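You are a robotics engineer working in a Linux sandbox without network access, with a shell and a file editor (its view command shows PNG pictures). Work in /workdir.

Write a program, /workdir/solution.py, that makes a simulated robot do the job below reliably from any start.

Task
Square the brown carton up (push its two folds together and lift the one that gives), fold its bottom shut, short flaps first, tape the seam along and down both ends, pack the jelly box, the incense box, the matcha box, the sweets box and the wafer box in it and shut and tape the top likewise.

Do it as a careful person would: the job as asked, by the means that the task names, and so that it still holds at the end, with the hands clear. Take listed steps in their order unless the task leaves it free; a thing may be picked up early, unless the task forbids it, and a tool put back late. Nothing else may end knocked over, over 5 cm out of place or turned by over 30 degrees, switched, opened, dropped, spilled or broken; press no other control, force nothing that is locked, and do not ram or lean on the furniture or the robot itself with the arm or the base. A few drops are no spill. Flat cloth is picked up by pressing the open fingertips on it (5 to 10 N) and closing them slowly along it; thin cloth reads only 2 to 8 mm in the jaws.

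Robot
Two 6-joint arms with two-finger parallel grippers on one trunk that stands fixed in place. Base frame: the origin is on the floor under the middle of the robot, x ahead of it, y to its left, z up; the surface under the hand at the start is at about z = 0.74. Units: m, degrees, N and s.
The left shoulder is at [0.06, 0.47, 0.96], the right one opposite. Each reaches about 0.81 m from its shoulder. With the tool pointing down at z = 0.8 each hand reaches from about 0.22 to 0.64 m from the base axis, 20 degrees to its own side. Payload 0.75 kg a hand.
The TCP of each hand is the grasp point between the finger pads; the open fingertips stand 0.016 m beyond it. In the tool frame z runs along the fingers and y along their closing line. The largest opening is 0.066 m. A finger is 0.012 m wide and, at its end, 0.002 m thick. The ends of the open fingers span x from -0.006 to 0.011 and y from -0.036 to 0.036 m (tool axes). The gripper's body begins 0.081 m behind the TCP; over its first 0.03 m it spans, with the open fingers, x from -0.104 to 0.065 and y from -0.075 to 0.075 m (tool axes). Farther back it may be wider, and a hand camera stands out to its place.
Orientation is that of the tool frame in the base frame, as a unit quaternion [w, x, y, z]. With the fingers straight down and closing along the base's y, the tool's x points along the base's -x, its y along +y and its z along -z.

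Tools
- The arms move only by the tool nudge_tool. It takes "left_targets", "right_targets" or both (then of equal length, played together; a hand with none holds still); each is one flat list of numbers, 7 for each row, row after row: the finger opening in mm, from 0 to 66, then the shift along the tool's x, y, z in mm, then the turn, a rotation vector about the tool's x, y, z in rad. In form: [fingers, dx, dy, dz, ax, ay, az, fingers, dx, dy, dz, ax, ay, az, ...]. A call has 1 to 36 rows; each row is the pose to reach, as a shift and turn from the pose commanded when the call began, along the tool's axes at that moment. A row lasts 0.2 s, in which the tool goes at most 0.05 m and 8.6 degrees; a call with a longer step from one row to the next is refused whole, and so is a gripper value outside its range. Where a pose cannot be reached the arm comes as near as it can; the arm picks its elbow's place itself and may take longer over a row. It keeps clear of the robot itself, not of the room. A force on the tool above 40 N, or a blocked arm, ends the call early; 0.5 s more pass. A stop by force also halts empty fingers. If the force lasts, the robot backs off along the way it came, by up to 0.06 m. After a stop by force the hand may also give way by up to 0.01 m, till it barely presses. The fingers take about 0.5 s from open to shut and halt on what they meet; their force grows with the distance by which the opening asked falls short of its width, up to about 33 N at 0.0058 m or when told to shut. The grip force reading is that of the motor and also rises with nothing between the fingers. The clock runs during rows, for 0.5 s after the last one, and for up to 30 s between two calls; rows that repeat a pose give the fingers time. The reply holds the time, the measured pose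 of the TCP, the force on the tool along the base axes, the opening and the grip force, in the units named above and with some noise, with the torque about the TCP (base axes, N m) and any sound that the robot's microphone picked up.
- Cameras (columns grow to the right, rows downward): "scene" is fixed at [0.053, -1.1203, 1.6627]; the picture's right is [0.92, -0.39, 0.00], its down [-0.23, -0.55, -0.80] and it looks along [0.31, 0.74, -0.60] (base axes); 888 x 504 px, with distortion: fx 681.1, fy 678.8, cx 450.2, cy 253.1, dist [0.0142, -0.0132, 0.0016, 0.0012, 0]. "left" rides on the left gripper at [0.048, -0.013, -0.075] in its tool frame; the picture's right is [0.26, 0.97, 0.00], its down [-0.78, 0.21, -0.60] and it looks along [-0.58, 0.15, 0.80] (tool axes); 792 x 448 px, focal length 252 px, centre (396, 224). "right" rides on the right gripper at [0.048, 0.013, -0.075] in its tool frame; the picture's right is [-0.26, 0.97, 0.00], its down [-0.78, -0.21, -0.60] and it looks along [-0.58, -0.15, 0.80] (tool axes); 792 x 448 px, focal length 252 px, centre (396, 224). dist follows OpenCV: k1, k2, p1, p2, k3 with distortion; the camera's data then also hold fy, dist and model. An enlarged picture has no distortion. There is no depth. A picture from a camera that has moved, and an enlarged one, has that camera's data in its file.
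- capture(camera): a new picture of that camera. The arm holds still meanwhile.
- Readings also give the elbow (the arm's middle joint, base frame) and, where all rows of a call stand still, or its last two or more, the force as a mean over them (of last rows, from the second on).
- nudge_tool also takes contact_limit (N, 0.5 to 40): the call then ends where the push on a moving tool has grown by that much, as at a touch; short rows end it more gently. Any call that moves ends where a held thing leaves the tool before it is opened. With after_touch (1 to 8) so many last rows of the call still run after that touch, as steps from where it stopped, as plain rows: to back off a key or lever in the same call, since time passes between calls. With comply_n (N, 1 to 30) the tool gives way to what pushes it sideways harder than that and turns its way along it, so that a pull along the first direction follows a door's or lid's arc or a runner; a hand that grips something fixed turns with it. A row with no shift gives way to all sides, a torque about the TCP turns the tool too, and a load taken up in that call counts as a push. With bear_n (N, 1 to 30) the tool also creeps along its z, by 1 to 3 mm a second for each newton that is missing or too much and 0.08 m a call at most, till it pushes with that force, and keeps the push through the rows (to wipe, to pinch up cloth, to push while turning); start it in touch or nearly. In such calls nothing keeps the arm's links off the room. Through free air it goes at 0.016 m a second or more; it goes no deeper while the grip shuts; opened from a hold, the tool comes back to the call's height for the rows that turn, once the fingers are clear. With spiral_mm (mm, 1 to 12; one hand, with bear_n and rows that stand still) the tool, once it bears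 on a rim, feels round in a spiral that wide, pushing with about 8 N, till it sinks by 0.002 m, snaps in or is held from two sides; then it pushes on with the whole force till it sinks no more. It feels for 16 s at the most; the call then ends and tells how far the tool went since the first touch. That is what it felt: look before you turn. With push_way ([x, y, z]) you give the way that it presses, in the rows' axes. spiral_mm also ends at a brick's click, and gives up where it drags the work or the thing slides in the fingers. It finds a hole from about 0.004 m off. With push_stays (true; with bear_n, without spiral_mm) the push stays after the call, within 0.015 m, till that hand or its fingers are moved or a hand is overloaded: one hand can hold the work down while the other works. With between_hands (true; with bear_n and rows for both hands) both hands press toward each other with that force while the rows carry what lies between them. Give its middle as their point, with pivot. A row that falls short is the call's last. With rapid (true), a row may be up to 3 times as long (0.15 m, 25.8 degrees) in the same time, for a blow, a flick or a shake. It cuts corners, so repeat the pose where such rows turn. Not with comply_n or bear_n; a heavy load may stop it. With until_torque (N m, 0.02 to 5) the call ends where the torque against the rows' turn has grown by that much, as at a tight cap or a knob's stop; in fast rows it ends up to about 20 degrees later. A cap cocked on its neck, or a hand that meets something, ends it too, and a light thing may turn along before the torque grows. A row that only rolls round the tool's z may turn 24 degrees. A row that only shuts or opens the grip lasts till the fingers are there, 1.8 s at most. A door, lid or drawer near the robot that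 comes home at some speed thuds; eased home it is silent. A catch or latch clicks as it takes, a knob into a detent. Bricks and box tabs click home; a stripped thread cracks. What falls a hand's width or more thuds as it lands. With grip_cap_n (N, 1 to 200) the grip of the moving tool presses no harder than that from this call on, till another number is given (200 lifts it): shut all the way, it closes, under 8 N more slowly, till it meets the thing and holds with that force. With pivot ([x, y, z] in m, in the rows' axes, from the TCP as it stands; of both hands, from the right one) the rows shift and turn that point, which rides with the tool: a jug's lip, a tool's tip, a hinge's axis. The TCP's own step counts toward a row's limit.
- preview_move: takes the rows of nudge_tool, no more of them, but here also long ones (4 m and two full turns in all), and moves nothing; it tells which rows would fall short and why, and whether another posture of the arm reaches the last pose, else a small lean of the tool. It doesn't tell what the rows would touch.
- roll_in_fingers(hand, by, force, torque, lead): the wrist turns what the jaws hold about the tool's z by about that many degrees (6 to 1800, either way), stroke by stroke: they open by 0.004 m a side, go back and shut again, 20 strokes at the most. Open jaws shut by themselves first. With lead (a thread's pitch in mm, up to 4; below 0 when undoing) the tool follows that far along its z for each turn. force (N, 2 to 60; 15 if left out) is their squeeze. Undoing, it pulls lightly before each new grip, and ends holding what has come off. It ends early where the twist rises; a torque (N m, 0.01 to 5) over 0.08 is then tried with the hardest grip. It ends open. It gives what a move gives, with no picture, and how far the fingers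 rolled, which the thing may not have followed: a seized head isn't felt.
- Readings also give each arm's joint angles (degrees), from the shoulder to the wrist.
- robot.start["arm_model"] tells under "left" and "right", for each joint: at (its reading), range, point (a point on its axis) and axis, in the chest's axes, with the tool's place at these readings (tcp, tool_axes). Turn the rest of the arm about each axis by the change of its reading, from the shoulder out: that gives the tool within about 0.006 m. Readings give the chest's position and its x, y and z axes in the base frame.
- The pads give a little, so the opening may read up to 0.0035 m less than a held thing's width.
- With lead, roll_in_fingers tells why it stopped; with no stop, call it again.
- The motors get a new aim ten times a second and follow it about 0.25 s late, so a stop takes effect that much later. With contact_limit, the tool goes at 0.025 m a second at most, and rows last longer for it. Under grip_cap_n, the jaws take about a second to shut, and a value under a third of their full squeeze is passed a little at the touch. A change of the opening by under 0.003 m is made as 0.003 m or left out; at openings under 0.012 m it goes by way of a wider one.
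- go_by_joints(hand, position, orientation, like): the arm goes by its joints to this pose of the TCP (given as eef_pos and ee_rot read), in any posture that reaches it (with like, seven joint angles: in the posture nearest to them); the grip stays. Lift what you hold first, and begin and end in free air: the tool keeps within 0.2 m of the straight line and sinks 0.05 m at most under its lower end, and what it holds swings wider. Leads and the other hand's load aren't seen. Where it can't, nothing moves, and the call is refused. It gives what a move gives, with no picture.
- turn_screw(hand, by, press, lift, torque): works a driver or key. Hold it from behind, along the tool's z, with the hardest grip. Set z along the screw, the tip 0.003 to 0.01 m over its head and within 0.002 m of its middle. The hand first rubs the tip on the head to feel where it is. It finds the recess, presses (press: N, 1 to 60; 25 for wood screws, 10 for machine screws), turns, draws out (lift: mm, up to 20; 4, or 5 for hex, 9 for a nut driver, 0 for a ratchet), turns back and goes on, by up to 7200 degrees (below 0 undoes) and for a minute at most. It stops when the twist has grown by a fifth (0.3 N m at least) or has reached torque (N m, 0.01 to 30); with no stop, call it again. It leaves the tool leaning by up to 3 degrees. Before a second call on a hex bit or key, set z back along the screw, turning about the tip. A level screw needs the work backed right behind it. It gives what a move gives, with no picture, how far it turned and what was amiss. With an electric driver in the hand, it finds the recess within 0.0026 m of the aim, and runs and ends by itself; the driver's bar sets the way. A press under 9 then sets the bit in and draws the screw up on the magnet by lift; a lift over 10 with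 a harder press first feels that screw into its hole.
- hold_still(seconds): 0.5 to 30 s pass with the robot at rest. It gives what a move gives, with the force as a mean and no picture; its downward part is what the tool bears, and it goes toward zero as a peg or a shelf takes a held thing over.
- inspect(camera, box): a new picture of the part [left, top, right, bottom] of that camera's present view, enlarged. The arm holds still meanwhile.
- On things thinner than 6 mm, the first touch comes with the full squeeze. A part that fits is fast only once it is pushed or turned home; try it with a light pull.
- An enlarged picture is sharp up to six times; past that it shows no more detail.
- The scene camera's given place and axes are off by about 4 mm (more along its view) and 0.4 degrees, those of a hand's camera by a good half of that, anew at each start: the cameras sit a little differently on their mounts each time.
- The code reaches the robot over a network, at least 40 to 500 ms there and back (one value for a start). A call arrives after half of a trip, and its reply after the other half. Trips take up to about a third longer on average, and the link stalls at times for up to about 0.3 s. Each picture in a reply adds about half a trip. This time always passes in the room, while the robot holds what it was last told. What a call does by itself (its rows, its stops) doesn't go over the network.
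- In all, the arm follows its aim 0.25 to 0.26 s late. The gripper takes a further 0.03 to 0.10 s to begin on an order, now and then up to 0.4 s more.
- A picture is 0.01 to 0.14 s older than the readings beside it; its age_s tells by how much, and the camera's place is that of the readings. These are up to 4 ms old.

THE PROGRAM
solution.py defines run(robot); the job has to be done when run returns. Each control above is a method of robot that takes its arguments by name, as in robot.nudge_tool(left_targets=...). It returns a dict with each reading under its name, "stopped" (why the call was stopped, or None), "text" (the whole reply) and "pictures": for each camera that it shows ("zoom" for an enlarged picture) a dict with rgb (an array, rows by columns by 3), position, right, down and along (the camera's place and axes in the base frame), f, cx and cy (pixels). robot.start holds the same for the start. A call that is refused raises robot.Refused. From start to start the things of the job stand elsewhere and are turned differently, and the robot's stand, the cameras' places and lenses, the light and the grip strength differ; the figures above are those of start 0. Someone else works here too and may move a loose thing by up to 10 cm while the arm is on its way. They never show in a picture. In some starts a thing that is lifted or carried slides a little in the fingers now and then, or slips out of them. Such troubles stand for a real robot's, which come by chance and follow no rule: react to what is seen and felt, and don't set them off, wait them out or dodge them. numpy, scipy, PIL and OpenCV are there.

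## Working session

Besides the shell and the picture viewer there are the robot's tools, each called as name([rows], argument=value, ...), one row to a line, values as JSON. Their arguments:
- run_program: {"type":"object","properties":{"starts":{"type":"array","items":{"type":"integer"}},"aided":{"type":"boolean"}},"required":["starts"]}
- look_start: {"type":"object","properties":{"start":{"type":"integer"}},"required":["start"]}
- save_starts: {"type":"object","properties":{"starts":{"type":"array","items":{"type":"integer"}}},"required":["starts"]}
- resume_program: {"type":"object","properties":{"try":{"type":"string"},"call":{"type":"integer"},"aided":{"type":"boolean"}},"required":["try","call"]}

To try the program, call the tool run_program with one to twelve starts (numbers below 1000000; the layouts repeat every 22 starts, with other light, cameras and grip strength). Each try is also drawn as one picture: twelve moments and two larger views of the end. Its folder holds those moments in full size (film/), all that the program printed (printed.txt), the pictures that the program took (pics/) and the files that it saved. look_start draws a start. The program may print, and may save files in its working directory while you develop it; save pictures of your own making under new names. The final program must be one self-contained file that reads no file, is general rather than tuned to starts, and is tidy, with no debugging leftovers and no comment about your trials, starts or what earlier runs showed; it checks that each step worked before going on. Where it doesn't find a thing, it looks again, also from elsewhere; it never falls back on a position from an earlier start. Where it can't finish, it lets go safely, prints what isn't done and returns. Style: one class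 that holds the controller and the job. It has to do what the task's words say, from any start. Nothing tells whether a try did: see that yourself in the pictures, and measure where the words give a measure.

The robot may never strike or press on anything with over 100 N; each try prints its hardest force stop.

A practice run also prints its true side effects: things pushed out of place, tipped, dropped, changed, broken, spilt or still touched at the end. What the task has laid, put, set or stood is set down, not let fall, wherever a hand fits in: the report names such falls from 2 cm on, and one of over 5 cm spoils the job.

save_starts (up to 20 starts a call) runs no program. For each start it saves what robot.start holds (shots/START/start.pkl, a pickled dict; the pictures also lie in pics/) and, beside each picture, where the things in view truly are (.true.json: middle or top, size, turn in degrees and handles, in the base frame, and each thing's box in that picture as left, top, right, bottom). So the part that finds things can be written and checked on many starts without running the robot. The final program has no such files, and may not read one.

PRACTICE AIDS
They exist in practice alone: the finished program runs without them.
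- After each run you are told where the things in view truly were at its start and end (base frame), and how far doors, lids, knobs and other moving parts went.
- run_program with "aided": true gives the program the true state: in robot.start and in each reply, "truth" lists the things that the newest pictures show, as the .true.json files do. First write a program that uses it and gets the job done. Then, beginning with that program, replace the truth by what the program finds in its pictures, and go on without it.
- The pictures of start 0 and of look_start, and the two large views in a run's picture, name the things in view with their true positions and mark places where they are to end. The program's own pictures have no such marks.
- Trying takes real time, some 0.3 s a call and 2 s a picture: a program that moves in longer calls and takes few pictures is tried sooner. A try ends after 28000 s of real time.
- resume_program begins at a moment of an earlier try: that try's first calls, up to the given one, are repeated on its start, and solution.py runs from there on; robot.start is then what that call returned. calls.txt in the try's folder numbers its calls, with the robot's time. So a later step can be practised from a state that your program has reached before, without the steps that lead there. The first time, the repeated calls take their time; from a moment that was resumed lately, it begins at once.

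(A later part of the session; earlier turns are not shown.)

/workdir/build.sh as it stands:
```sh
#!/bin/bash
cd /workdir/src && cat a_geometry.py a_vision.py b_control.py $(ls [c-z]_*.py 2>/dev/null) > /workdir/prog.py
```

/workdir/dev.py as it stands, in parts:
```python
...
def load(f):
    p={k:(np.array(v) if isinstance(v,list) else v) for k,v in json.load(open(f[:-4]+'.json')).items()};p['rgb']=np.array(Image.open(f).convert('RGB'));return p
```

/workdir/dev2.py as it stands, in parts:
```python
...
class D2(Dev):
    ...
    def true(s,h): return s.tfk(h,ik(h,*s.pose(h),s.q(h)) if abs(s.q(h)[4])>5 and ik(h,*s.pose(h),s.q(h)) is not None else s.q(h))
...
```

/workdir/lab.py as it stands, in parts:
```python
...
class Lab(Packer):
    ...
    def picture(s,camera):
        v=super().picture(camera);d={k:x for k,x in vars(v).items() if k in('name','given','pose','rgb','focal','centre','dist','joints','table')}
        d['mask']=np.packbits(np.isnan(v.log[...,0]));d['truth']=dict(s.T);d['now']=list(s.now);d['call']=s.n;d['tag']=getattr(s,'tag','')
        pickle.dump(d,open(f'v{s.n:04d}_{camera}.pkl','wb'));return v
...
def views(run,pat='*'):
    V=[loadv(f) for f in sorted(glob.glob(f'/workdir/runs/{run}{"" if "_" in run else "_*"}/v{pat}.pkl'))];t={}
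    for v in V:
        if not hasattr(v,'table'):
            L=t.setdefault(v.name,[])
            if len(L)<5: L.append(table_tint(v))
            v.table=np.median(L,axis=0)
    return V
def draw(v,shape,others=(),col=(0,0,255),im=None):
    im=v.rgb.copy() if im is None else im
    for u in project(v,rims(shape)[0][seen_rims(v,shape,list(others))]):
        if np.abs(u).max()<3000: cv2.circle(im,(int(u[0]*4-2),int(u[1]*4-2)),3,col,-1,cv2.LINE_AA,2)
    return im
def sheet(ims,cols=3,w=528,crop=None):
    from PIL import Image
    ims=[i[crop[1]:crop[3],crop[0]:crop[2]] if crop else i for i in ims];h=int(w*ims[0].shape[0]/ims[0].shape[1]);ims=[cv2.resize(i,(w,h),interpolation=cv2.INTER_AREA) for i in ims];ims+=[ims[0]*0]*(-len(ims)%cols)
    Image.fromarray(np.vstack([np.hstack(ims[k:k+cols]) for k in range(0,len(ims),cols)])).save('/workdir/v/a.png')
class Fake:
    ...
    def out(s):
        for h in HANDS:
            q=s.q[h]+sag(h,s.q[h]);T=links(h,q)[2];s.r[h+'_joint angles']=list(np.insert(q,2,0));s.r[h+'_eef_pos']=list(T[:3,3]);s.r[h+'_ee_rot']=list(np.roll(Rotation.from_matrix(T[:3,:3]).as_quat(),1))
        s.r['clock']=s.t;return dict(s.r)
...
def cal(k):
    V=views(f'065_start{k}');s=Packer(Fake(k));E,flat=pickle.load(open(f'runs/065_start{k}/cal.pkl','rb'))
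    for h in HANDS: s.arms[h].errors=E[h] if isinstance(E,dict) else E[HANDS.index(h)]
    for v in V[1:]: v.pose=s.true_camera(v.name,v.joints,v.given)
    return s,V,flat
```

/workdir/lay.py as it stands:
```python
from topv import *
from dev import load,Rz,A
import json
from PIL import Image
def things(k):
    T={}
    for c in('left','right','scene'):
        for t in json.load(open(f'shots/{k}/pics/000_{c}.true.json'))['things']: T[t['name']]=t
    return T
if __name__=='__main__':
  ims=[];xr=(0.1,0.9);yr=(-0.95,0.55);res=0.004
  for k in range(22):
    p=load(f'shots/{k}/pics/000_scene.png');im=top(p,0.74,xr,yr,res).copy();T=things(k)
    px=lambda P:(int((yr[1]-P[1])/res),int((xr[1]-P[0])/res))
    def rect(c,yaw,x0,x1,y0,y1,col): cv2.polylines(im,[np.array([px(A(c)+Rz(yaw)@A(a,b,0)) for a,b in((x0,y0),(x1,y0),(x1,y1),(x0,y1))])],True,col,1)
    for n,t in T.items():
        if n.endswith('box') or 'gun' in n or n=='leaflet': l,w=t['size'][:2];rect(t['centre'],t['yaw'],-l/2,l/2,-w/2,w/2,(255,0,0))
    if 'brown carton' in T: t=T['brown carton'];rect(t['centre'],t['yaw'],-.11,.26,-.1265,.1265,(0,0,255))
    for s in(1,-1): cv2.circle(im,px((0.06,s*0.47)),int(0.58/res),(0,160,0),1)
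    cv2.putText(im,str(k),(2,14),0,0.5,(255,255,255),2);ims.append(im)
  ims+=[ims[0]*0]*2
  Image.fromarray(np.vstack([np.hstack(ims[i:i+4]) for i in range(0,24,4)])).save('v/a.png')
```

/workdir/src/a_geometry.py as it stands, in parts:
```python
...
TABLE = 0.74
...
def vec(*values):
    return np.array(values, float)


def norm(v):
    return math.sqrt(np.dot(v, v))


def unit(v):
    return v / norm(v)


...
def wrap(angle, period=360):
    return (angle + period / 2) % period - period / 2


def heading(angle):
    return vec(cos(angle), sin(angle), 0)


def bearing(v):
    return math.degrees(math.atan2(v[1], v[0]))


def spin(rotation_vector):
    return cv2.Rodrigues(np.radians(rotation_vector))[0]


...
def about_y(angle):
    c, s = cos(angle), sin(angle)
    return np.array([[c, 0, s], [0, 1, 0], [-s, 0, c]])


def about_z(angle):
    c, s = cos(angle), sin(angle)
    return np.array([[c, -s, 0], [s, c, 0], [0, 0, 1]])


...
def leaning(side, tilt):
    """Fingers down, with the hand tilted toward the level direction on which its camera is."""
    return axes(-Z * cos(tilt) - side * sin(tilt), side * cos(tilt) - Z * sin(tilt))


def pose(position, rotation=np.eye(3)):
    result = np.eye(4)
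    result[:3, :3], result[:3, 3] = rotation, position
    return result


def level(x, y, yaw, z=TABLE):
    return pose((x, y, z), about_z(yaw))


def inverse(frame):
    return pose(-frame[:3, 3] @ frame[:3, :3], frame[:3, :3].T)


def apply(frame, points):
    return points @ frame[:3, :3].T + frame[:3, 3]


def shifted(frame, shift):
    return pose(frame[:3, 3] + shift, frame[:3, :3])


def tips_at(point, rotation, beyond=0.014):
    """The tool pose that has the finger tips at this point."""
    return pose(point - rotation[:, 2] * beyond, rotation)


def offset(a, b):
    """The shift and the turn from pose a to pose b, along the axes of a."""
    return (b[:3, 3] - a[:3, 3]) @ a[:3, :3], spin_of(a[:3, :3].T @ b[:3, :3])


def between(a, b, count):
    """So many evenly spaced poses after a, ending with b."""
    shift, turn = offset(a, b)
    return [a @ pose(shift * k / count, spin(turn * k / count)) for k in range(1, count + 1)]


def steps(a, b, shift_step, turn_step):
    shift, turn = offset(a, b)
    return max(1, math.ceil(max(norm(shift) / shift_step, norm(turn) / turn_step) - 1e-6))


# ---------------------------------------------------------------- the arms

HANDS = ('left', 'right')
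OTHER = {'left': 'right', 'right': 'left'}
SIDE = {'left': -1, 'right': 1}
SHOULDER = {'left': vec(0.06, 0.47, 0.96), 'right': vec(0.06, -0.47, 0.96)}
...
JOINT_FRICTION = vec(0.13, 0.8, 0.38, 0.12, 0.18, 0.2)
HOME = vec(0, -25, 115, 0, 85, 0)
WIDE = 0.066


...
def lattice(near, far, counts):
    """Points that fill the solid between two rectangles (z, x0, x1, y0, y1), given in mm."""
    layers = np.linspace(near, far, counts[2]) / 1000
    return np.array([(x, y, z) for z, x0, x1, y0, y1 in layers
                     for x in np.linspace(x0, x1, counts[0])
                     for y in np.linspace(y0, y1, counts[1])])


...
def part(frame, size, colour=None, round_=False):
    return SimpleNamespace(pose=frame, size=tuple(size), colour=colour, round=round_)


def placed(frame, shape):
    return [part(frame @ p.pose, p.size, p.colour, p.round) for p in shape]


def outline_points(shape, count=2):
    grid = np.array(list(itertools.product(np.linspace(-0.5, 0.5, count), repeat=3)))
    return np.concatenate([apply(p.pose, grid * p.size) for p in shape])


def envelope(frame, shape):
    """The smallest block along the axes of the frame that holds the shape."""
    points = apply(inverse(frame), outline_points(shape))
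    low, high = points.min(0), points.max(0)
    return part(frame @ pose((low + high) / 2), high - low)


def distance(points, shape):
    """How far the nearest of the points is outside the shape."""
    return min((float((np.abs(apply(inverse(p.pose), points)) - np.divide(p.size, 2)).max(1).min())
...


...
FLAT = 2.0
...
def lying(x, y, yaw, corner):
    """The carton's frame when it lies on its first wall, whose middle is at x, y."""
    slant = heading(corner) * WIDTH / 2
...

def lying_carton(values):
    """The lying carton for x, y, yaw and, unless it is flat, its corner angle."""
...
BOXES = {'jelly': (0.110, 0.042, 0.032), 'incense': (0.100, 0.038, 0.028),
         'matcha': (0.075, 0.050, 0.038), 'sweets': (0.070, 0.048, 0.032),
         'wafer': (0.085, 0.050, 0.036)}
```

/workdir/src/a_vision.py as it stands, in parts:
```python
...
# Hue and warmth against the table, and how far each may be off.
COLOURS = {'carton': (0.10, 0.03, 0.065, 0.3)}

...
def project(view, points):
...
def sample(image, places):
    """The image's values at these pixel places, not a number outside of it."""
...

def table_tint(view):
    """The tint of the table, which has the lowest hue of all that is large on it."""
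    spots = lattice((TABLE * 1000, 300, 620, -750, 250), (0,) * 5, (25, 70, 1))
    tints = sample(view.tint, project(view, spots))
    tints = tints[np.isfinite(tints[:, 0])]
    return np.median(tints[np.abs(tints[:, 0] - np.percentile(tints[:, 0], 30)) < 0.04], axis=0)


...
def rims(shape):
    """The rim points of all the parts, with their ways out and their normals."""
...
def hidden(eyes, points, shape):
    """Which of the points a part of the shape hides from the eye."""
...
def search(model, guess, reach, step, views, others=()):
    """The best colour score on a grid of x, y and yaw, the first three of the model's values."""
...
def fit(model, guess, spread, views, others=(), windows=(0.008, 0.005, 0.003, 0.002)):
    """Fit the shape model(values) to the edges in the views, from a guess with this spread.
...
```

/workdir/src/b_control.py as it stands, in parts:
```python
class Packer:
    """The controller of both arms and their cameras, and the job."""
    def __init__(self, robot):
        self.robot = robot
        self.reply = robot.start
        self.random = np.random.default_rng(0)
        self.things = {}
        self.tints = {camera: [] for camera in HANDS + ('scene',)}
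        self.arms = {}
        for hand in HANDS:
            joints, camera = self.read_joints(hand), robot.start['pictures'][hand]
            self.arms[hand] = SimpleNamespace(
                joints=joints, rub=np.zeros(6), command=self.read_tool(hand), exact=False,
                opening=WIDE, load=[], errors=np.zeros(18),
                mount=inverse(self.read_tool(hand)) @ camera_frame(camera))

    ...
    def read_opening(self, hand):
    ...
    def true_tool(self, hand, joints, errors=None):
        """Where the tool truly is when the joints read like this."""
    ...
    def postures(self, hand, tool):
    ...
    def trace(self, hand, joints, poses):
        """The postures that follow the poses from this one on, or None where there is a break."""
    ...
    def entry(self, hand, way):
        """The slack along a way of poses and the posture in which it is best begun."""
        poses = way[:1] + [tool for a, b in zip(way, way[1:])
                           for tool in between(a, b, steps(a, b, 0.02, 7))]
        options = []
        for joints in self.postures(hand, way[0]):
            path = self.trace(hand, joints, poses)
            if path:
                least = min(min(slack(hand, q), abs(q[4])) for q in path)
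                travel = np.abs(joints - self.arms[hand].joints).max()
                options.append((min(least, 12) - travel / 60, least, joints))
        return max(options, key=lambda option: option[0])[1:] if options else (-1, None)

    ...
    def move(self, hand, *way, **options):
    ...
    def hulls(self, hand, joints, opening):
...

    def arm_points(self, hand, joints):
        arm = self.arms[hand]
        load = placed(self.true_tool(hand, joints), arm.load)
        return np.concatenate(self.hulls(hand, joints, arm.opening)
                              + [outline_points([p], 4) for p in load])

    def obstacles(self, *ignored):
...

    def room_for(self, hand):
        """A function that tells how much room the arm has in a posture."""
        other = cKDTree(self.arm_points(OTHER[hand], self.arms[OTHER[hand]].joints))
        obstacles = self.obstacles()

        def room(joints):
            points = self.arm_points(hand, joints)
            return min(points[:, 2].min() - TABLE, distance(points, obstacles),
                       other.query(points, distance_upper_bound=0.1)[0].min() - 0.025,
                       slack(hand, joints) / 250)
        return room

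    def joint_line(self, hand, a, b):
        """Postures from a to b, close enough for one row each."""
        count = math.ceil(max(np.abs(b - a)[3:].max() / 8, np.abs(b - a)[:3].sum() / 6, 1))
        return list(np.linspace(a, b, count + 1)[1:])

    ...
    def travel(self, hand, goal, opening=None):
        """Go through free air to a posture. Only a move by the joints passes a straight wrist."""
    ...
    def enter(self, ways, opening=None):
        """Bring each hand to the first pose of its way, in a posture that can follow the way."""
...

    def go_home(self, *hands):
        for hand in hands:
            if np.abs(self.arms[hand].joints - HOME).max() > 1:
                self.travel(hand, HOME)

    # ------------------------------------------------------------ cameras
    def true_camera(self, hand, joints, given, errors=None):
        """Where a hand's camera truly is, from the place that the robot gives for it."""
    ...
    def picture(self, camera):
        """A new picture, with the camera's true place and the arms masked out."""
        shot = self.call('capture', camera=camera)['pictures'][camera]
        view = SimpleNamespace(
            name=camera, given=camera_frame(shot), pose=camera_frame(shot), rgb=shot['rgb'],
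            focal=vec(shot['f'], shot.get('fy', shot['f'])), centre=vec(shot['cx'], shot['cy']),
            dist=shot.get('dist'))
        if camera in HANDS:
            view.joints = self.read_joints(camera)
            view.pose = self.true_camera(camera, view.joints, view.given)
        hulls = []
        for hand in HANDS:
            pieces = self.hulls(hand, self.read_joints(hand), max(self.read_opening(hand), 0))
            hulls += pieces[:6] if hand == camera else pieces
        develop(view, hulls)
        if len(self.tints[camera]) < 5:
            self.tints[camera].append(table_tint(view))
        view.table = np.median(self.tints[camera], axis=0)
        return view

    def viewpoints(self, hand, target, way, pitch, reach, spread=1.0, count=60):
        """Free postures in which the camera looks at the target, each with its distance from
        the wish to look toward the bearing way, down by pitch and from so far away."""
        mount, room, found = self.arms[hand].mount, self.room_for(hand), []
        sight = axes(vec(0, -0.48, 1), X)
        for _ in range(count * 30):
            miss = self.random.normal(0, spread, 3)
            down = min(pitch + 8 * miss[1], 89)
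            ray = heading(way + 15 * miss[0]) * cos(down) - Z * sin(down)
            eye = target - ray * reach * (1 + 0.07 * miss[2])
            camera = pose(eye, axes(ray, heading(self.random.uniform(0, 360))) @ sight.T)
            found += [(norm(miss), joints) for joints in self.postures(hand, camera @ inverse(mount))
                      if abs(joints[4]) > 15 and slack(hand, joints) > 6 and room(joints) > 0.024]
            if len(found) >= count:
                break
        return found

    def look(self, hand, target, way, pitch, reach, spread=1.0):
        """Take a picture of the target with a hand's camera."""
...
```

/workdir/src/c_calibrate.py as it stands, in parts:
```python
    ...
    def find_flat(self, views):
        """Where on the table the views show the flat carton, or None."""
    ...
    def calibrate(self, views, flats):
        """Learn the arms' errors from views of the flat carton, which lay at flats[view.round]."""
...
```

```bash
cd /workdir && python - <<'E'
import re
p='src/a_geometry.py';s=open(p).read()
s+='''

def box_shape(name, size=None, along=0):
    """A box around its middle. Its label goes round the middle of its length, the axis along."""
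    size, axis = vec(*(BOXES[name] if size is None else size)), np.eye(3)[along]
    return [part(pose(axis * size * place), size * (1 + axis * (share - 1)), colour)
            for place, share, colour in ((0, 0.62, 'label'), (-0.405, 0.19, name), (0.405, 0.19, name))]


# The tape gun around the middle of its handle: x toward its nose, y toward its roll.
GUN_HEIGHT = 0.029
ROLLER = vec(0.235, -0.034, 0)
GUN = [part(pose((0.001, 0, 0)), (0.122, 0.02, 0.029), 'red'),
       part(pose((0.1296, 0.026, 0)), (0.107, 0.107, 0.05), 'tape', True),
       part(pose((0.1296, 0.026, 0)), (0.071, 0.071, 0.051), 'red', True)]
GUN_NOSE = [part(pose((0.2, -0.025, 0)), (0.095, 0.045, 0.056))]


def lying_gun(values):
    return placed(level(*values, TABLE + GUN_HEIGHT), GUN)


def standing_card(values):
    """The instruction card, which leans back from its foot at x, y."""
    return [part(level(*values) @ pose((0, 0, 0), about_y(27)) @ pose((0, 0, 0.1485)),
                 (0.003, 0.42, 0.297), 'label')]
'''
open(p,'w').write(s)
p='src/a_vision.py';s=open(p).read()
s=s.replace("COLOURS = {'carton': (0.10, 0.03, 0.065, 0.3)}","""COLOURS = {'carton': (0.095, 0.02, 0.055, 0.25), 'label': (0.11, -0.37, 0.15, 0.2),
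           'jelly': (1.0, -0.25, 0.33, 0.3), 'incense': (0.23, -1.1, 0.3, 0.42),
           'matcha': (-0.68, -0.35, 0.33, 0.3), 'sweets': (0.56, -0.16, 0.2, 0.25),
           'wafer': (-0.43, 0.7, 0.22, 0.33), 'red': (0.95, 0.65, 0.4, 0.38),
           'tape': (-0.12, 0.67, 0.17, 0.3)}""")
open(p,'w').write(s)
E
./build.sh; cat > t.py <<'E'
from lab import *
from lay import things
import json
for k in range(40):
    for c in ('scene','left','right'):
        T=json.load(open(f'shots/{k}/pics/000_{c}.true.json'))['things']
        for t in T:
            if t['name']=='leaflet': print(k,t)
E
python t.py | head -5; grep -h leaflet -r runs/06[0-5]*/printed.txt | head -3; python - <<'E'
import sys;sys.path.insert(0,'/workdir')
from lab import *
for k in (0,21,10):
    s,V,f=cal(k);print(V[-1].truth.get('leaflet'))
    W=[v for v in V if v.tag=='survey']
    t=time.time();sc,g=search(standing_card,vec(0.7,-0.25,0),(0.1,0.3,30),(0.012,0.012,6),[V[0]]);print(sc,g,time.time()-t)
    r=fit(standing_card,g,(.01,.01,3),[V[0]],windows=(0.015,0.01,0.006));print(r.values,r.share,r.tried)
    r=fit(standing_card,g,(.01,.01,3),V[1:],windows=(0.02,0.01,0.006));print(r.values,r.share,r.tried)
    def m(p): return [part(level(*p[:3]) @ pose((0, 0, 0), about_y(p[3])) @ pose((0, 0, 0.1485)),(0.003, 0.42, 0.297), 'label')]
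    r=fit(m,[*r.values,27],(.01,.01,3,5),V[1:],windows=(0.02,0.01,0.006));print(r.values,r.share,r.tried)
E
```

```text
21 {'name': 'leaflet', 'centre': [0.759, -0.154, 0.873], 'size': [0.42, 0.193, 0.265], 'yaw': -88.0, 'tilt': 0, 'foot_top_z': [0.74, 1.005], 'box': [192, 22, 414, 272]}
21 {'name': 'leaflet', 'centre': [0.759, -0.154, 0.873], 'size': [0.42, 0.193, 0.265], 'yaw': -88.0, 'tilt': 0, 'foot_top_z': [0.74, 1.005]}
21 {'name': 'leaflet', 'centre': [0.759, -0.154, 0.873], 'size': [0.42, 0.193, 0.265], 'yaw': -88.0, 'tilt': 0, 'foot_top_z': [0.74, 1.005], 'box': [391, 211, 690, 448]}
{'name': 'leaflet', 'centre': [0.772, -0.35, 0.873], 'size': [0.42, 0.193, 0.265], 'yaw': -87.0, 'tilt': 0, 'foot_top_z': [0.74, 1.005]}
0.11957038247699035 [ 0.688 -0.37   6.   ] 0.15330886840820312
[ 0.7001 -0.362   3.2046] 0.5989010989010989 182
[ 0.6962 -0.3737  5.5281] 0.4154540893125941 1993
[ 0.6965 -0.3739  5.1431 31.6882] 0.34258800198314326 2017
{'name': 'leaflet', 'centre': [0.759, -0.154, 0.873], 'size': [0.42, 0.193, 0.265], 'yaw': -88.0, 'tilt': 0, 'foot_top_z': [0.74, 1.005]}
0.2967400565915638 [ 0.664 -0.154  0.   ] 0.12003755569458008
[ 0.6681 -0.1576  4.2615] 0.6263736263736264 182
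[ 0.6814 -0.1652  1.5065] 0.47494887525562374 1956
[ 0.6814 -0.1655  1.6107 36.5497] 0.4074262461851475 1966
{'name': 'leaflet', 'centre': [0.852, -0.098, 0.873], 'size': [0.42, 0.193, 0.265], 'yaw': -87.0, 'tilt': 0, 'foot_top_z': [0.74, 1.005]}
0.15342060545183406 [ 0.772 -0.106  0.   ] 0.12305736541748047
[ 0.7624 -0.115   9.9171] 0.5328947368421053 152
[ 0.7854 -0.0955  1.011 ] 0.5475255302435192 1273
[ 0.7847 -0.0956  1.1119 27.4503] 0.5039246467817896 1274
```

```bash
cd /workdir && cat > t.py <<'E'
from lab import *
ims=[]
for k in (0,21,10):
    s,V,f=cal(k);t=V[-1].truth['leaflet'];yaw=t['yaw']+90;c=vec(*t['centre'])-heading(yaw)*0.0965
    sh=standing_card((c[0],c[1],yaw));W=sorted(V[1:],key=lambda v:-np.isfinite(sample(v.tint,project(v,rims(sh)[0]))[:,0]).sum())
    ims+=[draw(W[0],sh)]
    if k==21: ims+=[draw(V[0],sh)[:448,:792]]
sheet(ims,cols=2,w=700)
E
python t.py
```

```text
(no output)
```

View /workdir/v/a.png

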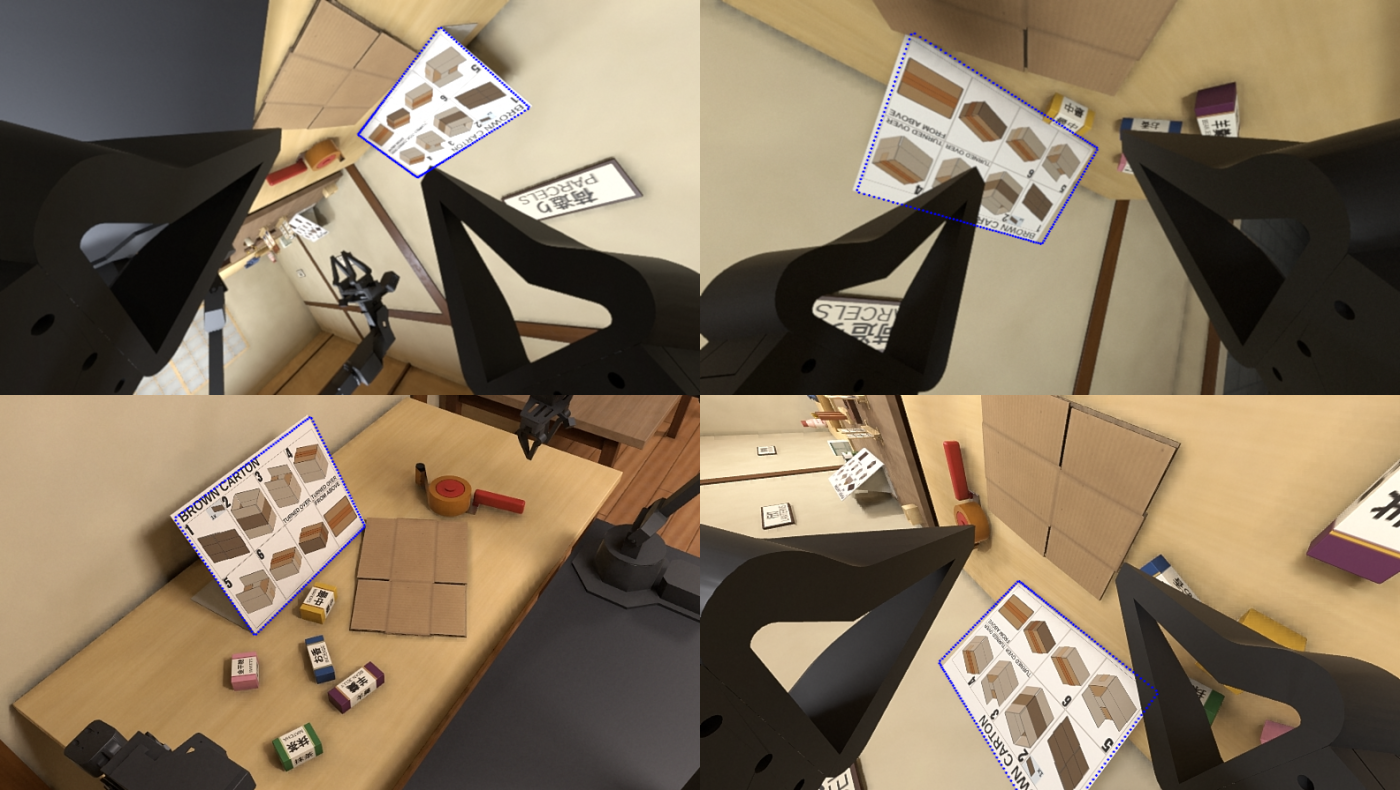

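```bash
cd /workdir && python - <<'E'
def sub(p,a,b):
    s=open(p).read();assert s.count(a)==1,(p,a,s.count(a));open(p,'w').write(s.replace(a,b))
g='src/a_geometry.py'
sub(g,'''def box_shape(name, size=None, along=0):
    """A box around its middle. Its label goes round the middle of its length, the axis along."""
    size, axis = vec(*(BOXES[name] if size is None else size)), np.eye(3)[along]
    return [part(pose(axis * size * place), size * (1 + axis * (share - 1)), colour)
            for place, share, colour in ((0, 0.62, 'label'), (-0.405, 0.19, name), (0.405, 0.19, name))]
''','''def box_shape(name, size):
    """A box around its middle, with its label round the middle of its length."""
    return [part(pose(X * size[0] * place), (size[0] * share, *size[1:]), colour) for
            place, share, colour in ((0, 0.62, 'label'), (-0.405, 0.19, name), (0.405, 0.19, name))]


def lying_box(name, size, values):
    return placed(level(*values, TABLE + size[2] / 2), box_shape(name, size))
''')
sub(g,'''    return [part(level(*values) @ pose((0, 0, 0), about_y(27)) @ pose((0, 0, 0.1485)),
                 (0.003, 0.42, 0.297), 'label')]''','''    return [part(level(*values) @ pose((0, 0, 0), about_y(30)) @ pose((0.01, 0, 0.152)),
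                 (0.02, 0.42, 0.304), 'label')]''')
sub(g,'''def steps(a, b, shift_step, turn_step):
    shift, turn = offset(a, b)
    return max(1, math.ceil(max(norm(shift) / shift_step, norm(turn) / turn_step) - 1e-6))
''','''def steps(a, b, shift_step, turn_step):
    shift, turn = offset(a, b)
    return max(1, math.ceil(max(norm(shift) / shift_step, norm(turn) / turn_step) - 1e-6))


def filled(way):
    """The way with poses put in, so that they lie close together."""
    return way[:1] + [tool for a, b in zip(way, way[1:])
                      for tool in between(a, b, steps(a, b, 0.02, 7))]
''')
sub(g,"HOME = vec(0, -25, 115, 0, 85, 0)\n","HOME = vec(0, -25, 115, 0, 85, 0)\nASIDE = vec(70, -25, 115, 0, 85, 0)\n")
v='src/a_vision.py'
sub(v,'''def table_tint(view):
    """The tint of the table, which has the lowest hue of all that is large on it."""
    spots = lattice((TABLE * 1000, 300, 620, -750, 250), (0,) * 5, (25, 70, 1))
    tints = sample(view.tint, project(view, spots))
    tints = tints[np.isfinite(tints[:, 0])]
    return np.median(tints[np.abs(tints[:, 0] - np.percentile(tints[:, 0], 30)) < 0.04], axis=0)
''','''def table_tints(view, shape):
    """The tints of the places on the table that the shape leaves in view."""
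    spots = lattice((TABLE * 1000, 300, 620, -750, 250), (0,) * 5, (20, 60, 1))
    tints = sample(view.tint, project(view, spots[~hidden(view.pose[:3, 3], spots, shape)]))
    return tints[np.isfinite(tints[:, 0])]


def commonest(tints):
    """The table's tint, which has the lowest hue of all that is large among these."""
    return np.median(tints[np.abs(tints[:, 0] - np.percentile(tints[:, 0], 30)) < 0.04], axis=0)
''')
open(v,'a').write('''

def locate(model, guess, reach, views, others=(), step=0.012):
    """Search by colour, coarsely and finely, and then fit the edges."""
    turn = math.degrees(step / norm(vec(*envelope(np.eye(4), model(0 * guess)).size[:2]))) * 2
    _, guess = search(model, guess, reach, (step, step, turn), views, others)
    score, guess = search(model, guess, (step, step, turn), (0.003, 0.003, turn / 4), views, others)
    found = fit(model, guess, (0.004, 0.004, 4), views, others, (0.005, 0.003, 0.002))
    found.score = score
    return found
''')
c='src/b_control.py'
sub(c,"self.tints = {camera: [] for camera in HANDS + ('scene',)}","self.tints = {camera: np.zeros((0, 2)) for camera in HANDS + ('scene',)}")
sub(c,'''        if len(self.tints[camera]) < 5:
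            self.tints[camera].append(table_tint(view))
        view.table = np.median(self.tints[camera], axis=0)
''','''        if len(self.tints[camera]) < 4000:
            self.tints[camera] = np.r_[self.tints[camera], table_tints(view, self.obstacles('room'))]
        view.table = commonest(self.tints[camera])
''')
sub(c,'''        poses = way[:1] + [tool for a, b in zip(way, way[1:])
                           for tool in between(a, b, steps(a, b, 0.02, 7))]
        options = []
        for joints in self.postures(hand, way[0]):
            path = self.trace(hand, joints, poses)
''','''        options = []
        for joints in self.postures(hand, way[0]):
            path = self.trace(hand, joints, filled(way))
''')
sub(c,'''    def arm_points(self, hand, joints):
        arm = self.arms[hand]
        load = placed(self.true_tool(hand, joints), arm.load)
        return np.concatenate(self.hulls(hand, joints, arm.opening)
                              + [outline_points([p], 4) for p in load])
''','''    def arm_points(self, hand, joints, opening=None):
        arm = self.arms[hand]
        load = placed(self.true_tool(hand, joints), arm.load)
        return np.concatenate(self.hulls(hand, joints, arm.opening if opening is None else opening)
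                              + [outline_points([p], 4) for p in load])
''')
sub(c,'''    def room_for(self, hand):
        """A function that tells how much room the arm has in a posture."""
        other = cKDTree(self.arm_points(OTHER[hand], self.arms[OTHER[hand]].joints))
        obstacles = self.obstacles()

        def room(joints):
            points = self.arm_points(hand, joints)
''','''    def room_for(self, hand, opening=None, ignored=()):
        """A function that tells how much room the arm has in a posture."""
        other = cKDTree(self.arm_points(OTHER[hand], self.arms[OTHER[hand]].joints))
        obstacles = self.obstacles(*ignored)

        def room(joints):
            points = self.arm_points(hand, joints, opening)
''')
sub(c,'''    def joint_line(self''','''    def is_open(self, hand, way, opening, ignored=(), least=0.002):
        """Whether the hand can follow the way with so much room to spare."""
        if not all(self.postures(hand, tool) for tool in way):
            return False
        spare, joints = self.entry(hand, way)
        room = self.room_for(hand, opening, ignored)
        return spare > 2 and all(room(q) >= least
                                 for q in reversed(self.trace(hand, joints, filled(way))))

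    def joint_line(self''')
sub(c,'''    def go_home(self, *hands):
        for hand in hands:
            if np.abs(self.arms[hand].joints - HOME).max() > 1:
                self.travel(hand, HOME)
''','''    def go_home(self, *hands, posture=HOME):
        for hand in hands:
            if np.abs(self.arms[hand].joints - posture).max() > 1:
                self.travel(hand, posture)
''')
sub(c,"down = min(pitch + 8 * miss[1], 89)","down = np.clip(pitch + 8 * miss[1], 30, 89)")
open(c,'a').write('''
    def overviews(self, *targets):
        """Pictures of the table from ever other places, each hand at home before the next."""
        self.go_home(*HANDS, posture=ASIDE)
        yield self.picture('scene')
        for target in targets:
            for hand in sorted(HANDS, key=lambda hand: norm(target - SHOULDER[hand])):
                self.go_home(OTHER[hand])
                yield self.look(hand, target, bearing(target - SHOULDER[hand]), 60, 0.45, 1.5)
''')
open('src/c_calibrate.py','a').write('''
    def gauge_views(self, count):
        """So many pictures of the flat carton from each hand, in postures that differ much."""
        target, views = lying(*self.flats[-1], FLAT)[:3, 3], []
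        for hand in HANDS:
            self.go_home(OTHER[hand])
            options = self.viewpoints(hand, target, bearing(target - SHOULDER[hand]), 58, 0.38, 2.5, 140)
            options = [joints for _, joints in sorted(options, key=lambda option: option[0])[:80]]
            chosen = options[:1]
            while 0 < len(chosen) < count:
                chosen.append(max(options, key=lambda q: min(norm((q - p) * (2, 2, 2, 1, 1.5, 0.5))
                                                             for p in chosen)))
            while chosen:
                ways = [np.abs(joints - self.arms[hand].joints).max() for joints in chosen]
                self.travel(hand, chosen.pop(int(np.argmin(ways))), WIDE)
                views.append(self.picture(hand))
                views[-1].round = len(self.flats) - 1
        for view in views:
            view.table = commonest(self.tints[view.name])
        return views

    def survey(self):
        """Find the flat carton, learn the arms' errors on it, and find the card and the gun."""
        self.things = {'room': [part(level(0.5, -0.2, 0), (0.6, 1.4, 0.16)),
                                part(level(0.81, -0.25, 0), (0.36, 1.0, 0.54))]}
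        for view in self.overviews(vec(0.45, -0.3, TABLE), vec(0.45, -0.1, TABLE)):
            flat = self.find_flat([view])
            if flat is not None:
                break
        else:
            raise RuntimeError('the flat carton was not found')
        self.flats, self.things['carton'] = [flat], lying_carton(flat)
        self.gauge = self.gauge_views(9)
        self.flats = self.calibrate(self.gauge, self.flats)
        self.things['carton'] = lying_carton(self.flats[-1])
        card = search(standing_card, vec(0.72, -0.25, 0), (0.12, 0.33, 18), (0.015, 0.03, 6), self.gauge)[1]
        score, card = search(standing_card, card, (0.015, 0.03, 6), (0.005, 0.006, 2), self.gauge)
        if score > 0.5:
            self.things['card'] = standing_card(card)
        self.gun_home = self.find_gun()
        self.find_boxes(*BOXES)
        del self.things['room']

    def find_gun(self):
        """Where the gun lies, from a close look."""
        target = vec(0.5, -0.62, TABLE)
        for spread in (0.6, 1.5, 2.5):
            self.go_home('left')
            views = [self.look('right', target, 0, 75, 0.42, spread)]
            found = locate(lying_gun, vec(0.42, -0.62, 0), (0.2, 0.25, 60), views)
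            if found.score > 0.3:
                target = apply(level(*found.values), 0.08 * X)
                views.append(self.look('right', target, found.values[2], 80, 0.27, spread))
                found = locate(lying_gun, found.values, (0.024, 0.024, 10), views)
                if found.score > 0.7 and found.share > 0.6:
                    frame = level(*found.values, TABLE + GUN_HEIGHT)
                    self.things['gun'] = placed(frame, GUN + GUN_NOSE)
                    return frame
        raise RuntimeError('the tape gun was not found')
''')
open('src/e_boxes.py','w').write('''
    # ------------------------------------------------------------ the boxes on the table

    def note_box(self, name, size, values):
        self.boxes[name] = SimpleNamespace(size=size, values=values,
                                           frame=level(*values, TABLE + size[2] / 2))
        self.things[name] = [part(self.boxes[name].frame, size)]

    def spot_box(self, name, views, guess, reach):
        """Note where the views show a box, flat or on its side, and tell whether they do."""
        length, width, height = BOXES[name]
        others, options = self.obstacles(name, 'room'), []
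        for size in ((length, width, height), (length, height, width)):
            found = locate(functools.partial(lying_box, name, size), guess, reach, views, others)
            if found.score > 0.3 and found.tried > 25 and found.share > 0.55:
                options.append((found.share - 0.15 * (size[2] > size[1]), size, found.values))
                if found.share > 0.8:
                    break
        if options:
            self.note_box(name, *max(options, key=lambda option: option[0])[1:])
        return bool(options)

    def find_boxes(self, *names):
        """Search the table for these boxes, from one place after another."""
        missing = list(names)
        targets = [vec(x, y, TABLE) for x, y in ((0.45, 0.08), (0.55, -0.1), (0.33, 0.1), (0.55, 0.2))]
        for view in self.overviews(*targets):
            for name in tuple(missing):
                if self.spot_box(name, [view], vec(0.48, 0, 0), (0.28, 0.42, 90)):
                    missing.remove(name)
            if not missing:
                return
        raise RuntimeError(f'the {missing[0]} box was not found')

    @staticmethod
    def box_grips():
        """Tool poses that take a box by its long sides, in its frame, the plainest first."""
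        leans = sorted(itertools.product((0, 15, -15, 30, -30, 42, 52), (0, 8, -8, 15, -15, 21, -21)),
                       key=lambda lean: abs(lean[0]) + 6 * abs(lean[1]))
        return [(abs(tilt) + 6 * abs(roll),
                 tips_at(0.002 * Z, about_z(turn) @ spin(roll * X) @ leaning(X, tilt), 0.012))
                for tilt, roll in leans for turn in (0, 180)]

    @staticmethod
    def box_way(tool):
        """The way to a tool pose at a box, from where the camera sees it well."""
        return [shifted(tool, 0.09 * unit(0.5 * Z - tool[:3, 2])), tool]

    def jaws_for(self, name):
        return min(self.boxes[name].size[1] + 0.016, WIDE)

    def can_hold(self, hand, name, values, grip):
        """Whether the hand can come to a box that lies at x, y, yaw and lift it."""
        tool = level(*values, self.boxes[name].frame[2, 3]) @ grip
        return self.is_open(hand, self.box_way(tool) + [shifted(tool, 0.07 * Z)],
                            self.jaws_for(name), (name,))

    def is_vacant(self, name, values):
        shape = lying_box(name, self.boxes[name].size, values)
        return distance(outline_points(shape, 5), self.obstacles(name)) > 0.01

    def shifts_of(self, name, slot):
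        """Ways to bring a box to its slot or else to where the left hand takes it well, each
        as its cost, the hand, the grip and the place."""
        box, grips = self.boxes[name], self.box_grips()
        stops = [vec(x, y, yaw) for x, y in ((0.4, 0.04), (0.33, 0.03), (0.45, 0.09), (0.35, 0.1),
                                             (0.36, -0.03), (0.5, 0.03), (0.44, -0.04), (0.52, 0.1))
                 for yaw in (-40, 0, -90, 40)]
        stops = [(100 + 3 * k, stop) for k, stop in enumerate(stops) if self.is_vacant(name, stop)
                 and any(self.can_hold('left', name, stop, grip) for _, grip in grips[:14])]
        for hand in HANDS:
            held = [(cost, grip) for cost, grip in grips if self.can_hold(hand, name, box.values, grip)]
            for extra, place in [(0, slot)] * self.is_vacant(name, slot) + stops:
                option = next(((cost + extra, hand, grip, place + (0, 0, turn))
                               for cost, grip in held[:10] for turn in (0, 180)
                               if self.can_hold(hand, name, place + (0, 0, turn), grip)), None)
                if option:
                    yield option
                    break

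    def take_box(self, hand, name, grip):
        """Look at a box once more, take it and lift it. Tell whether it lay where it was seen."""
        before, arm = self.boxes[name], self.arms[hand]
        way = self.box_way(before.frame @ grip)
        self.enter({hand: way + [shifted(way[-1], 0.07 * Z)]}, self.jaws_for(name))
        if not self.spot_box(name, [self.picture(hand)], before.values, (0.036, 0.036, 30)):
            self.find_boxes(name)
            return False
        box = self.boxes[name]
        shift, turn = offset(before.frame, box.frame)
        if norm(shift) > 0.02 or norm(turn) > 12 or not self.can_hold(hand, name, box.values, grip):
            return False
        way = self.box_way(box.frame @ grip)
        self.move(hand, *between(*way, 3)[::2], speed=0.08, hold=1)
        self.grip(hand, 0, grip_cap_n=8)
        del self.things[name]
        arm.load = [part(inverse(grip), box.size)]
        self.check_hold(hand, name)
        self.shift(hand, 0.07 * Z, speed=0.1)
        return True

    def check_hold(self, hand, name):
        if not -0.008 < self.read_opening(hand) - self.boxes[name].size[1] < 0.008:
            raise RuntimeError(f'the {name} box is not in the fingers')

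    def shift_box(self, name, hand, grip, place):
        self.go_home(OTHER[hand])
        if not self.take_box(hand, name, grip):
            return
        size = self.boxes[name].size
        tool = level(*place, TABLE + size[2] / 2) @ grip
        back = self.box_way(tool)[0]
        self.enter({hand: [shifted(tool, 0.07 * Z), tool, back]})
        self.check_hold(hand, name)
        self.move(hand, tool, speed=0.07, hold=1)
        self.arms[hand].load = []
        self.note_box(name, size, place)
        self.grip(hand, self.jaws_for(name), grip_cap_n=200)
        self.move(hand, back)
        if not self.spot_box(name, [self.picture(hand)], place, (0.036, 0.036, 30)):
            self.find_boxes(name)

    def clear_boxes(self):
        """Set the boxes side by side, out of the carton's way and within easy reach."""
        for _ in range(25):
            slots = {name: slot for name, slot in SLOTS.items()
                     if norm((self.boxes[name].values - slot)[:2]) > 0.012
                     or abs(wrap(self.boxes[name].values[2] - slot[2], 180)) > 10}
            if not slots:
                return
            options = []
            for name in sorted(slots, key=lambda name: (not self.is_vacant(name, slots[name]),
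                                                        norm(self.boxes[name].frame[:3, 3] - SHOULDER['left']))):
                options += [(*option, name) for option in self.shifts_of(name, slots[name])]
                if options and min(option[0] for option in options) < 60:
                    break
            if not options:
                raise RuntimeError(f'the {next(iter(slots))} box cannot be reached')
            _, *how, name = min(options, key=lambda option: option[0])
            self.shift_box(name, *how)
        raise RuntimeError('the boxes could not be set aside')
''')
sub(g,"def box_shape(","SLOTS = {name: vec(0.298 + 0.068 * k, 0.21, 90)\n         for k, name in enumerate(('sweets', 'jelly', 'matcha', 'incense', 'wafer'))}\n\n\ndef box_shape(")
s=open(g).read().replace("0.036)}\n\n\nSLOTS","0.036)}\nSLOTS").replace("0.036)}\n\nSLOTS","0.036)}\nSLOTS");open(g,'w').write(s)
sub(c,"        self.things = {}\n","        self.things, self.boxes = {}, {}\n")
E
./build.sh; sed -i 's/L.append(table_tint(v))/L.append(commonest(table_tints(v,[])))/' lab.py
cat > t.py <<'E'
from lab import *
from lay import things
import json
for k in range(40):
    s=Packer(Fake(k));v=s.picture('scene');T=things(k);t0=time.time();out=[]
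    for n in BOXES:
        ok=s.spot_box(n,[v],vec(0.48,0,0),(0.28,0.42,90));t=T.get(n+' box')
        if not ok: out.append(f'{n}:-');continue
        b=s.boxes[n];e=norm(b.values[:2]-t['centre'][:2])*1000 if t else -1;y=wrap(b.values[2]-t['yaw'],180) if t else -1
        out.append(f'{n[0]}{e:.0f}/{y:.0f}'+('S' if b.size!=BOXES[n] else ''))
    print(k,*out,f'{time.time()-t0:.1f}s')
E
python t.py
```

```text
0 jelly:- incense:- m12/-1 s13/-0 wafer:- 4.9s
1 jelly:- i1/-0 matcha:- s1/0 wafer:- 5.1s
2 jelly:- i22/-1 m19/-0 s22/1 w17/0 5.8s
3 j5/-1 i7/-0 m6/-1 s9/-0 w7/0 3.6s
4 jelly:- i7/0 matcha:- sweets:- wafer:- 5.3s
5 jelly:- incense:- m2/0 sweets:- w1/0 4.2s
6 jelly:- incense:- m8/-2 sweets:- wafer:- 5.0s
7 j5/-0 i5/1 m7/0 s8/1 wafer:- 4.7s
8 j9/0 i9/-0 m10/-1 s11/0 w11/0 3.5s
9 j13/-1 i10/-0 m10/-1 s12/1 w12/1 4.1s
10 jelly:- i7/0 m8/0 s6/0 w7/-0 4.8s
11 jelly:- i4/-0 m4/-1 sweets:- w5/0 4.1s
12 j26/0 incense:- matcha:- sweets:- wafer:- 4.9s
13 j5/0 i5/-0 m6/0 s191/-64 w8/-0 3.9s
14 jelly:- i17/-1 m16/0 s16/2 wafer:- 4.2s
15 jelly:- i6/0 m4/0 s5/0 w6/1 3.3s
16 jelly:- i4/1 matcha:- s5/0 wafer:- 4.3s
17 jelly:- i20/-1 m23/0 s24/1 w21/-0 4.7s
18 j8/-1 i7/-0 matcha:- sweets:- wafer:- 4.3s
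19 j17/1 incense:- m19/-1 s18/1 w18/1 4.2s
20 jelly:- i12/1 matcha:- s15/-1 w16/-1 4.5s
21 j4/-0 i3/-1 m4/-0 s5/-1 w3/0 3.1s
22 j18/-1 i17/-0 m15/-1 s16/-1 w20/-1 3.6s
23 j8/0 incense:- m9/-1 s7/0 wafer:- 4.3s
24 j7/0 i4/-5 matcha:- s7/1 wafer:- 4.8s
25 j5/-1 i7/-0 m6/-1 s11/-1 w7/0 4.2s
26 j8/0 i10/0 m9/-0 s9/0 wafer:- 4.5s
27 j9/1 i11/1 m9/1 s9/0 w11/0 3.5s
28 j7/-1 i7/0 m7/-1 s7/1 wafer:- 4.2s
29 j3/0 i3/0 m2/-0 s2/-1 w2/0 2.9s
30 jelly:- incense:- m15/-3 sweets:- wafer:- 4.9s
31 j5/-0 i5/-0 m6/-1 s15/0 w5/-1 3.2s
32 jelly:- i5/0 m5/1 sweets:- wafer:- 4.7s
33 j3/-0 i3/1 m3/-1 s2/0 w2/0 4.2s
34 jelly:- i6/1 m8/-1 s6/1 wafer:- 4.3s
35 j13/0 incense:- m10/1 sweets:- w12/-1 3.4s
36 jelly:- i3/0 m2/-3 s3/-0 w4/-1 3.3s
37 j3/-0 i4/-1 m5/-1S s4/-1 w5/-0 3.3s
38 j14/-1 i11/0 matcha:- s11/1 wafer:- 4.1s
39 j14/0 i14/-1 m17/-1 s17/-0 w16/-1 4.1s
```

```bash
cd /workdir && cat > ed.py <<'E'
def sub(p,a,b):
    p='/workdir/src/'+p;s=open(p).read();assert s.count(a)==1,(p,a,s.count(a));open(p,'w').write(s.replace(a,b))
def cut(p,a,b,new):
    "replace from a up to (not including) b"
    p='/workdir/src/'+p;s=open(p).read();assert s.count(a)==1,(p,a,s.count(a));i=s.index(a);j=s.index(b,i+len(a)) if b else len(s);open(p,'w').write(s[:i]+new+s[j:])
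G,V,C,K,B='a_geometry.py','a_vision.py','b_control.py','c_calibrate.py','e_boxes.py'
E
python - <<'E'
from ed import *
sub(B,"            if found.score > 0.3 and found.tried > 25 and found.share > 0.55:","            apart = distance(outline_points(lying_box(name, size, found.values), 3), others) > -0.008\n            if found.score > 0.3 and found.tried > 25 and found.share > 0.55 and apart:")
sub(B,'''        if not self.spot_box(name, [self.picture(hand)], before.values, (0.036, 0.036, 30)):
            self.find_boxes(name)
            return False
''','''        if not self.review_boxes(hand, name):
            return False
''')
sub(B,'''        if not self.spot_box(name, [self.picture(hand)], place, (0.036, 0.036, 30)):
            self.find_boxes(name)
''','''        self.review_boxes(hand, name)
''')
sub(B,'''    @staticmethod
    def box_grips''','''    def review_boxes(self, hand, name):
        """Look at a box and its neighbours from close by, and tell whether it was still there."""
        view, place = self.picture(hand), self.boxes[name].values
        for other, box in list(self.boxes.items()):
            if other != name and other in self.things and norm((box.values - place)[:2]) < 0.13:
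                self.spot_box(other, [view], box.values, (0.012, 0.012, 0))
        there = self.spot_box(name, [view], place, (0.036, 0.036, 30))
        if not there:
            self.find_boxes(name)
        return there

    @staticmethod
    def box_grips''')
sub(K,'''        self.things['carton'] = lying_carton(self.flats[-1])
        card =''','''        self.things['carton'] = lying_carton(self.flats[-1])
        if view.name == 'scene':
            self.scene_error = level(*self.flats[0]) @ inverse(level(*flat)) @ self.scene_error
        card =''')
sub(C,"        self.things, self.boxes = {}, {}\n","        self.things, self.boxes = {}, {}\n        self.scene_error = np.eye(4)\n")
sub(C,"            view.pose = self.true_camera(camera, view.joints, view.given)\n","            view.pose = self.true_camera(camera, view.joints, view.given)\n        else:\n            view.pose = self.scene_error @ view.given\n")
E
./build.sh; cat > dry.py <<'E'
from lab import *
from lay import things
def layout(k):
    T={}
    for j in (k,k+22):
        if j<40: T.update(things(j))
    return T
class Dry(Packer):
    def __init__(s,k):
        super().__init__(Fake(k));s.T=T=layout(k);s.log=[]
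        s.go_home(*HANDS)
        for n in BOXES: t=T[n+' box'];s.note_box(n,BOXES[n],vec(*t['centre'][:2],t['yaw']))
        f=s.find_flat([s.picture('scene')]) if 'brown carton' not in T else vec(*T['brown carton']['centre'][:2],T['brown carton']['yaw'])
        s.flats=[f];s.things['carton']=lying_carton(f)
        v=s.picture('scene');sc,card=search(standing_card, vec(0.72, -0.25, 0), (0.12, 0.33, 18), (0.01, 0.02, 6), [v]);s.things['card']=standing_card(card-(0.01,0,0))
    def review_boxes(s,h,n): return True
    def check_hold(s,h,n): pass
    def shift_box(s,n,h,g,p):
        z=g[:3,2];s.log.append(f'{n[0]}{h[0].upper()}{np.degrees(np.arctan2(z[0],-z[2])):.0f}/{np.degrees(np.arcsin(z[1])):.0f}'+('' if p[1]>0.2 else '>'));super().shift_box(n,h,g,p)
if __name__=='__main__':
  for k in map(int,sys.argv[1:]):
    t0=time.time();s=Dry(k)
    try: s.clear_boxes();e=''
    except RuntimeError as x: e=x
    print(k,*s.log,e,f'cpu {time.time()-t0:.0f} sim {s.robot.t:.0f}',flush=True)
E
(python dry.py 0 1 2 3 4 5 6 7 8 9 10 > /tmp/a.txt 2>&1 &  python dry.py 11 12 13 14 15 16 17 18 19 20 21 > /tmp/b.txt 2>&1; wait); cat /tmp/a.txt /tmp/b.txt
```

```text
0 jL0/0 sL0/0 wL0/0 iL0/0 mL-15/0  cpu 5 sim 108
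1 jL0/0 sL0/0 wL-15/0 iL15/-0 mR30/-7> mR-0/-8> mR42/-0> mL-30/0  cpu 9 sim 179
2 sL0/0 jL0/0 mL-15/0 wL30/-0 iR0/8> the incense box cannot be reached cpu 7 sim 119
3 jL0/0 mL0/0 wL30/-0 iR0/8> the sweets box cannot be reached cpu 7 sim 102
4 iL0/0 jL15/-0 wL30/-0 sL30/0 the matcha box cannot be reached cpu 4 sim 110
5 jL0/0 mL0/0 sL0/0 wL30/-0 the incense box cannot be reached cpu 4 sim 89
6 jL0/0 sL0/0 iL15/-0 wL15/-0 mL30/-0  cpu 4 sim 115
7 sL0/0 jL0/0 iL0/0 wL15/-0 mR31/13> mR-30/7> the matcha box cannot be reached cpu 7 sim 148
8 sL0/0 jL0/0 iL0/0 wL30/-0 the matcha box cannot be reached cpu 3 sim 102
9 sL0/0 jL0/0 iL-0/-8 wL30/-0 mR-0/-15> mR30/-7> the matcha box cannot be reached cpu 6 sim 141
10 jL0/0 sL30/0 wL-15/0 iL0/15 mL32/18> mL0/0  cpu 4 sim 139
11 sL0/0 wL0/0 jL0/0 mL-30/0 iR30/-7> iR-0/-8> iR42/-0> iL-30/0> iL0/0  cpu 10 sim 204
12 jL0/0 wL0/0 iL0/0 mL0/0 sR-30/7> sR0/8> sR-42/0> sL30/0  cpu 8 sim 183
13 jL0/0 sL0/0 iL0/0 the matcha box cannot be reached cpu 3 sim 65
14 jL0/0 sL0/0 iL0/0 mL-30/-7 wL16/20> wL0/0  cpu 5 sim 147
15 jL0/0 mL0/0 iL0/0 sL15/-0 wR30/-7> wR-0/-8> wR42/-0> wL-30/0  cpu 8 sim 182
16 jL0/0 wL0/0 sL-15/0 iL-0/-8 mL-30/7  cpu 6 sim 110
17 jL0/0 iL0/0 sL-30/0 wL30/7 mR30/-0> mR42/-0> mL-30/0  cpu 7 sim 167
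18 jL0/0 sL0/0 iL0/0 mR15/8> the matcha box cannot be reached cpu 6 sim 103
19 iL0/0 mL0/0 jL0/0 sL0/0 wL-30/7  cpu 5 sim 113
20 mL0/0 wL0/0 sL0/0 jL0/0 iL0/0  cpu 4 sim 117
21 mL0/0 jL0/0 sL15/-0 iL15/-8 wR16/-14> wR30/-7> wR31/-13> the wafer box cannot be reached cpu 9 sim 136
```

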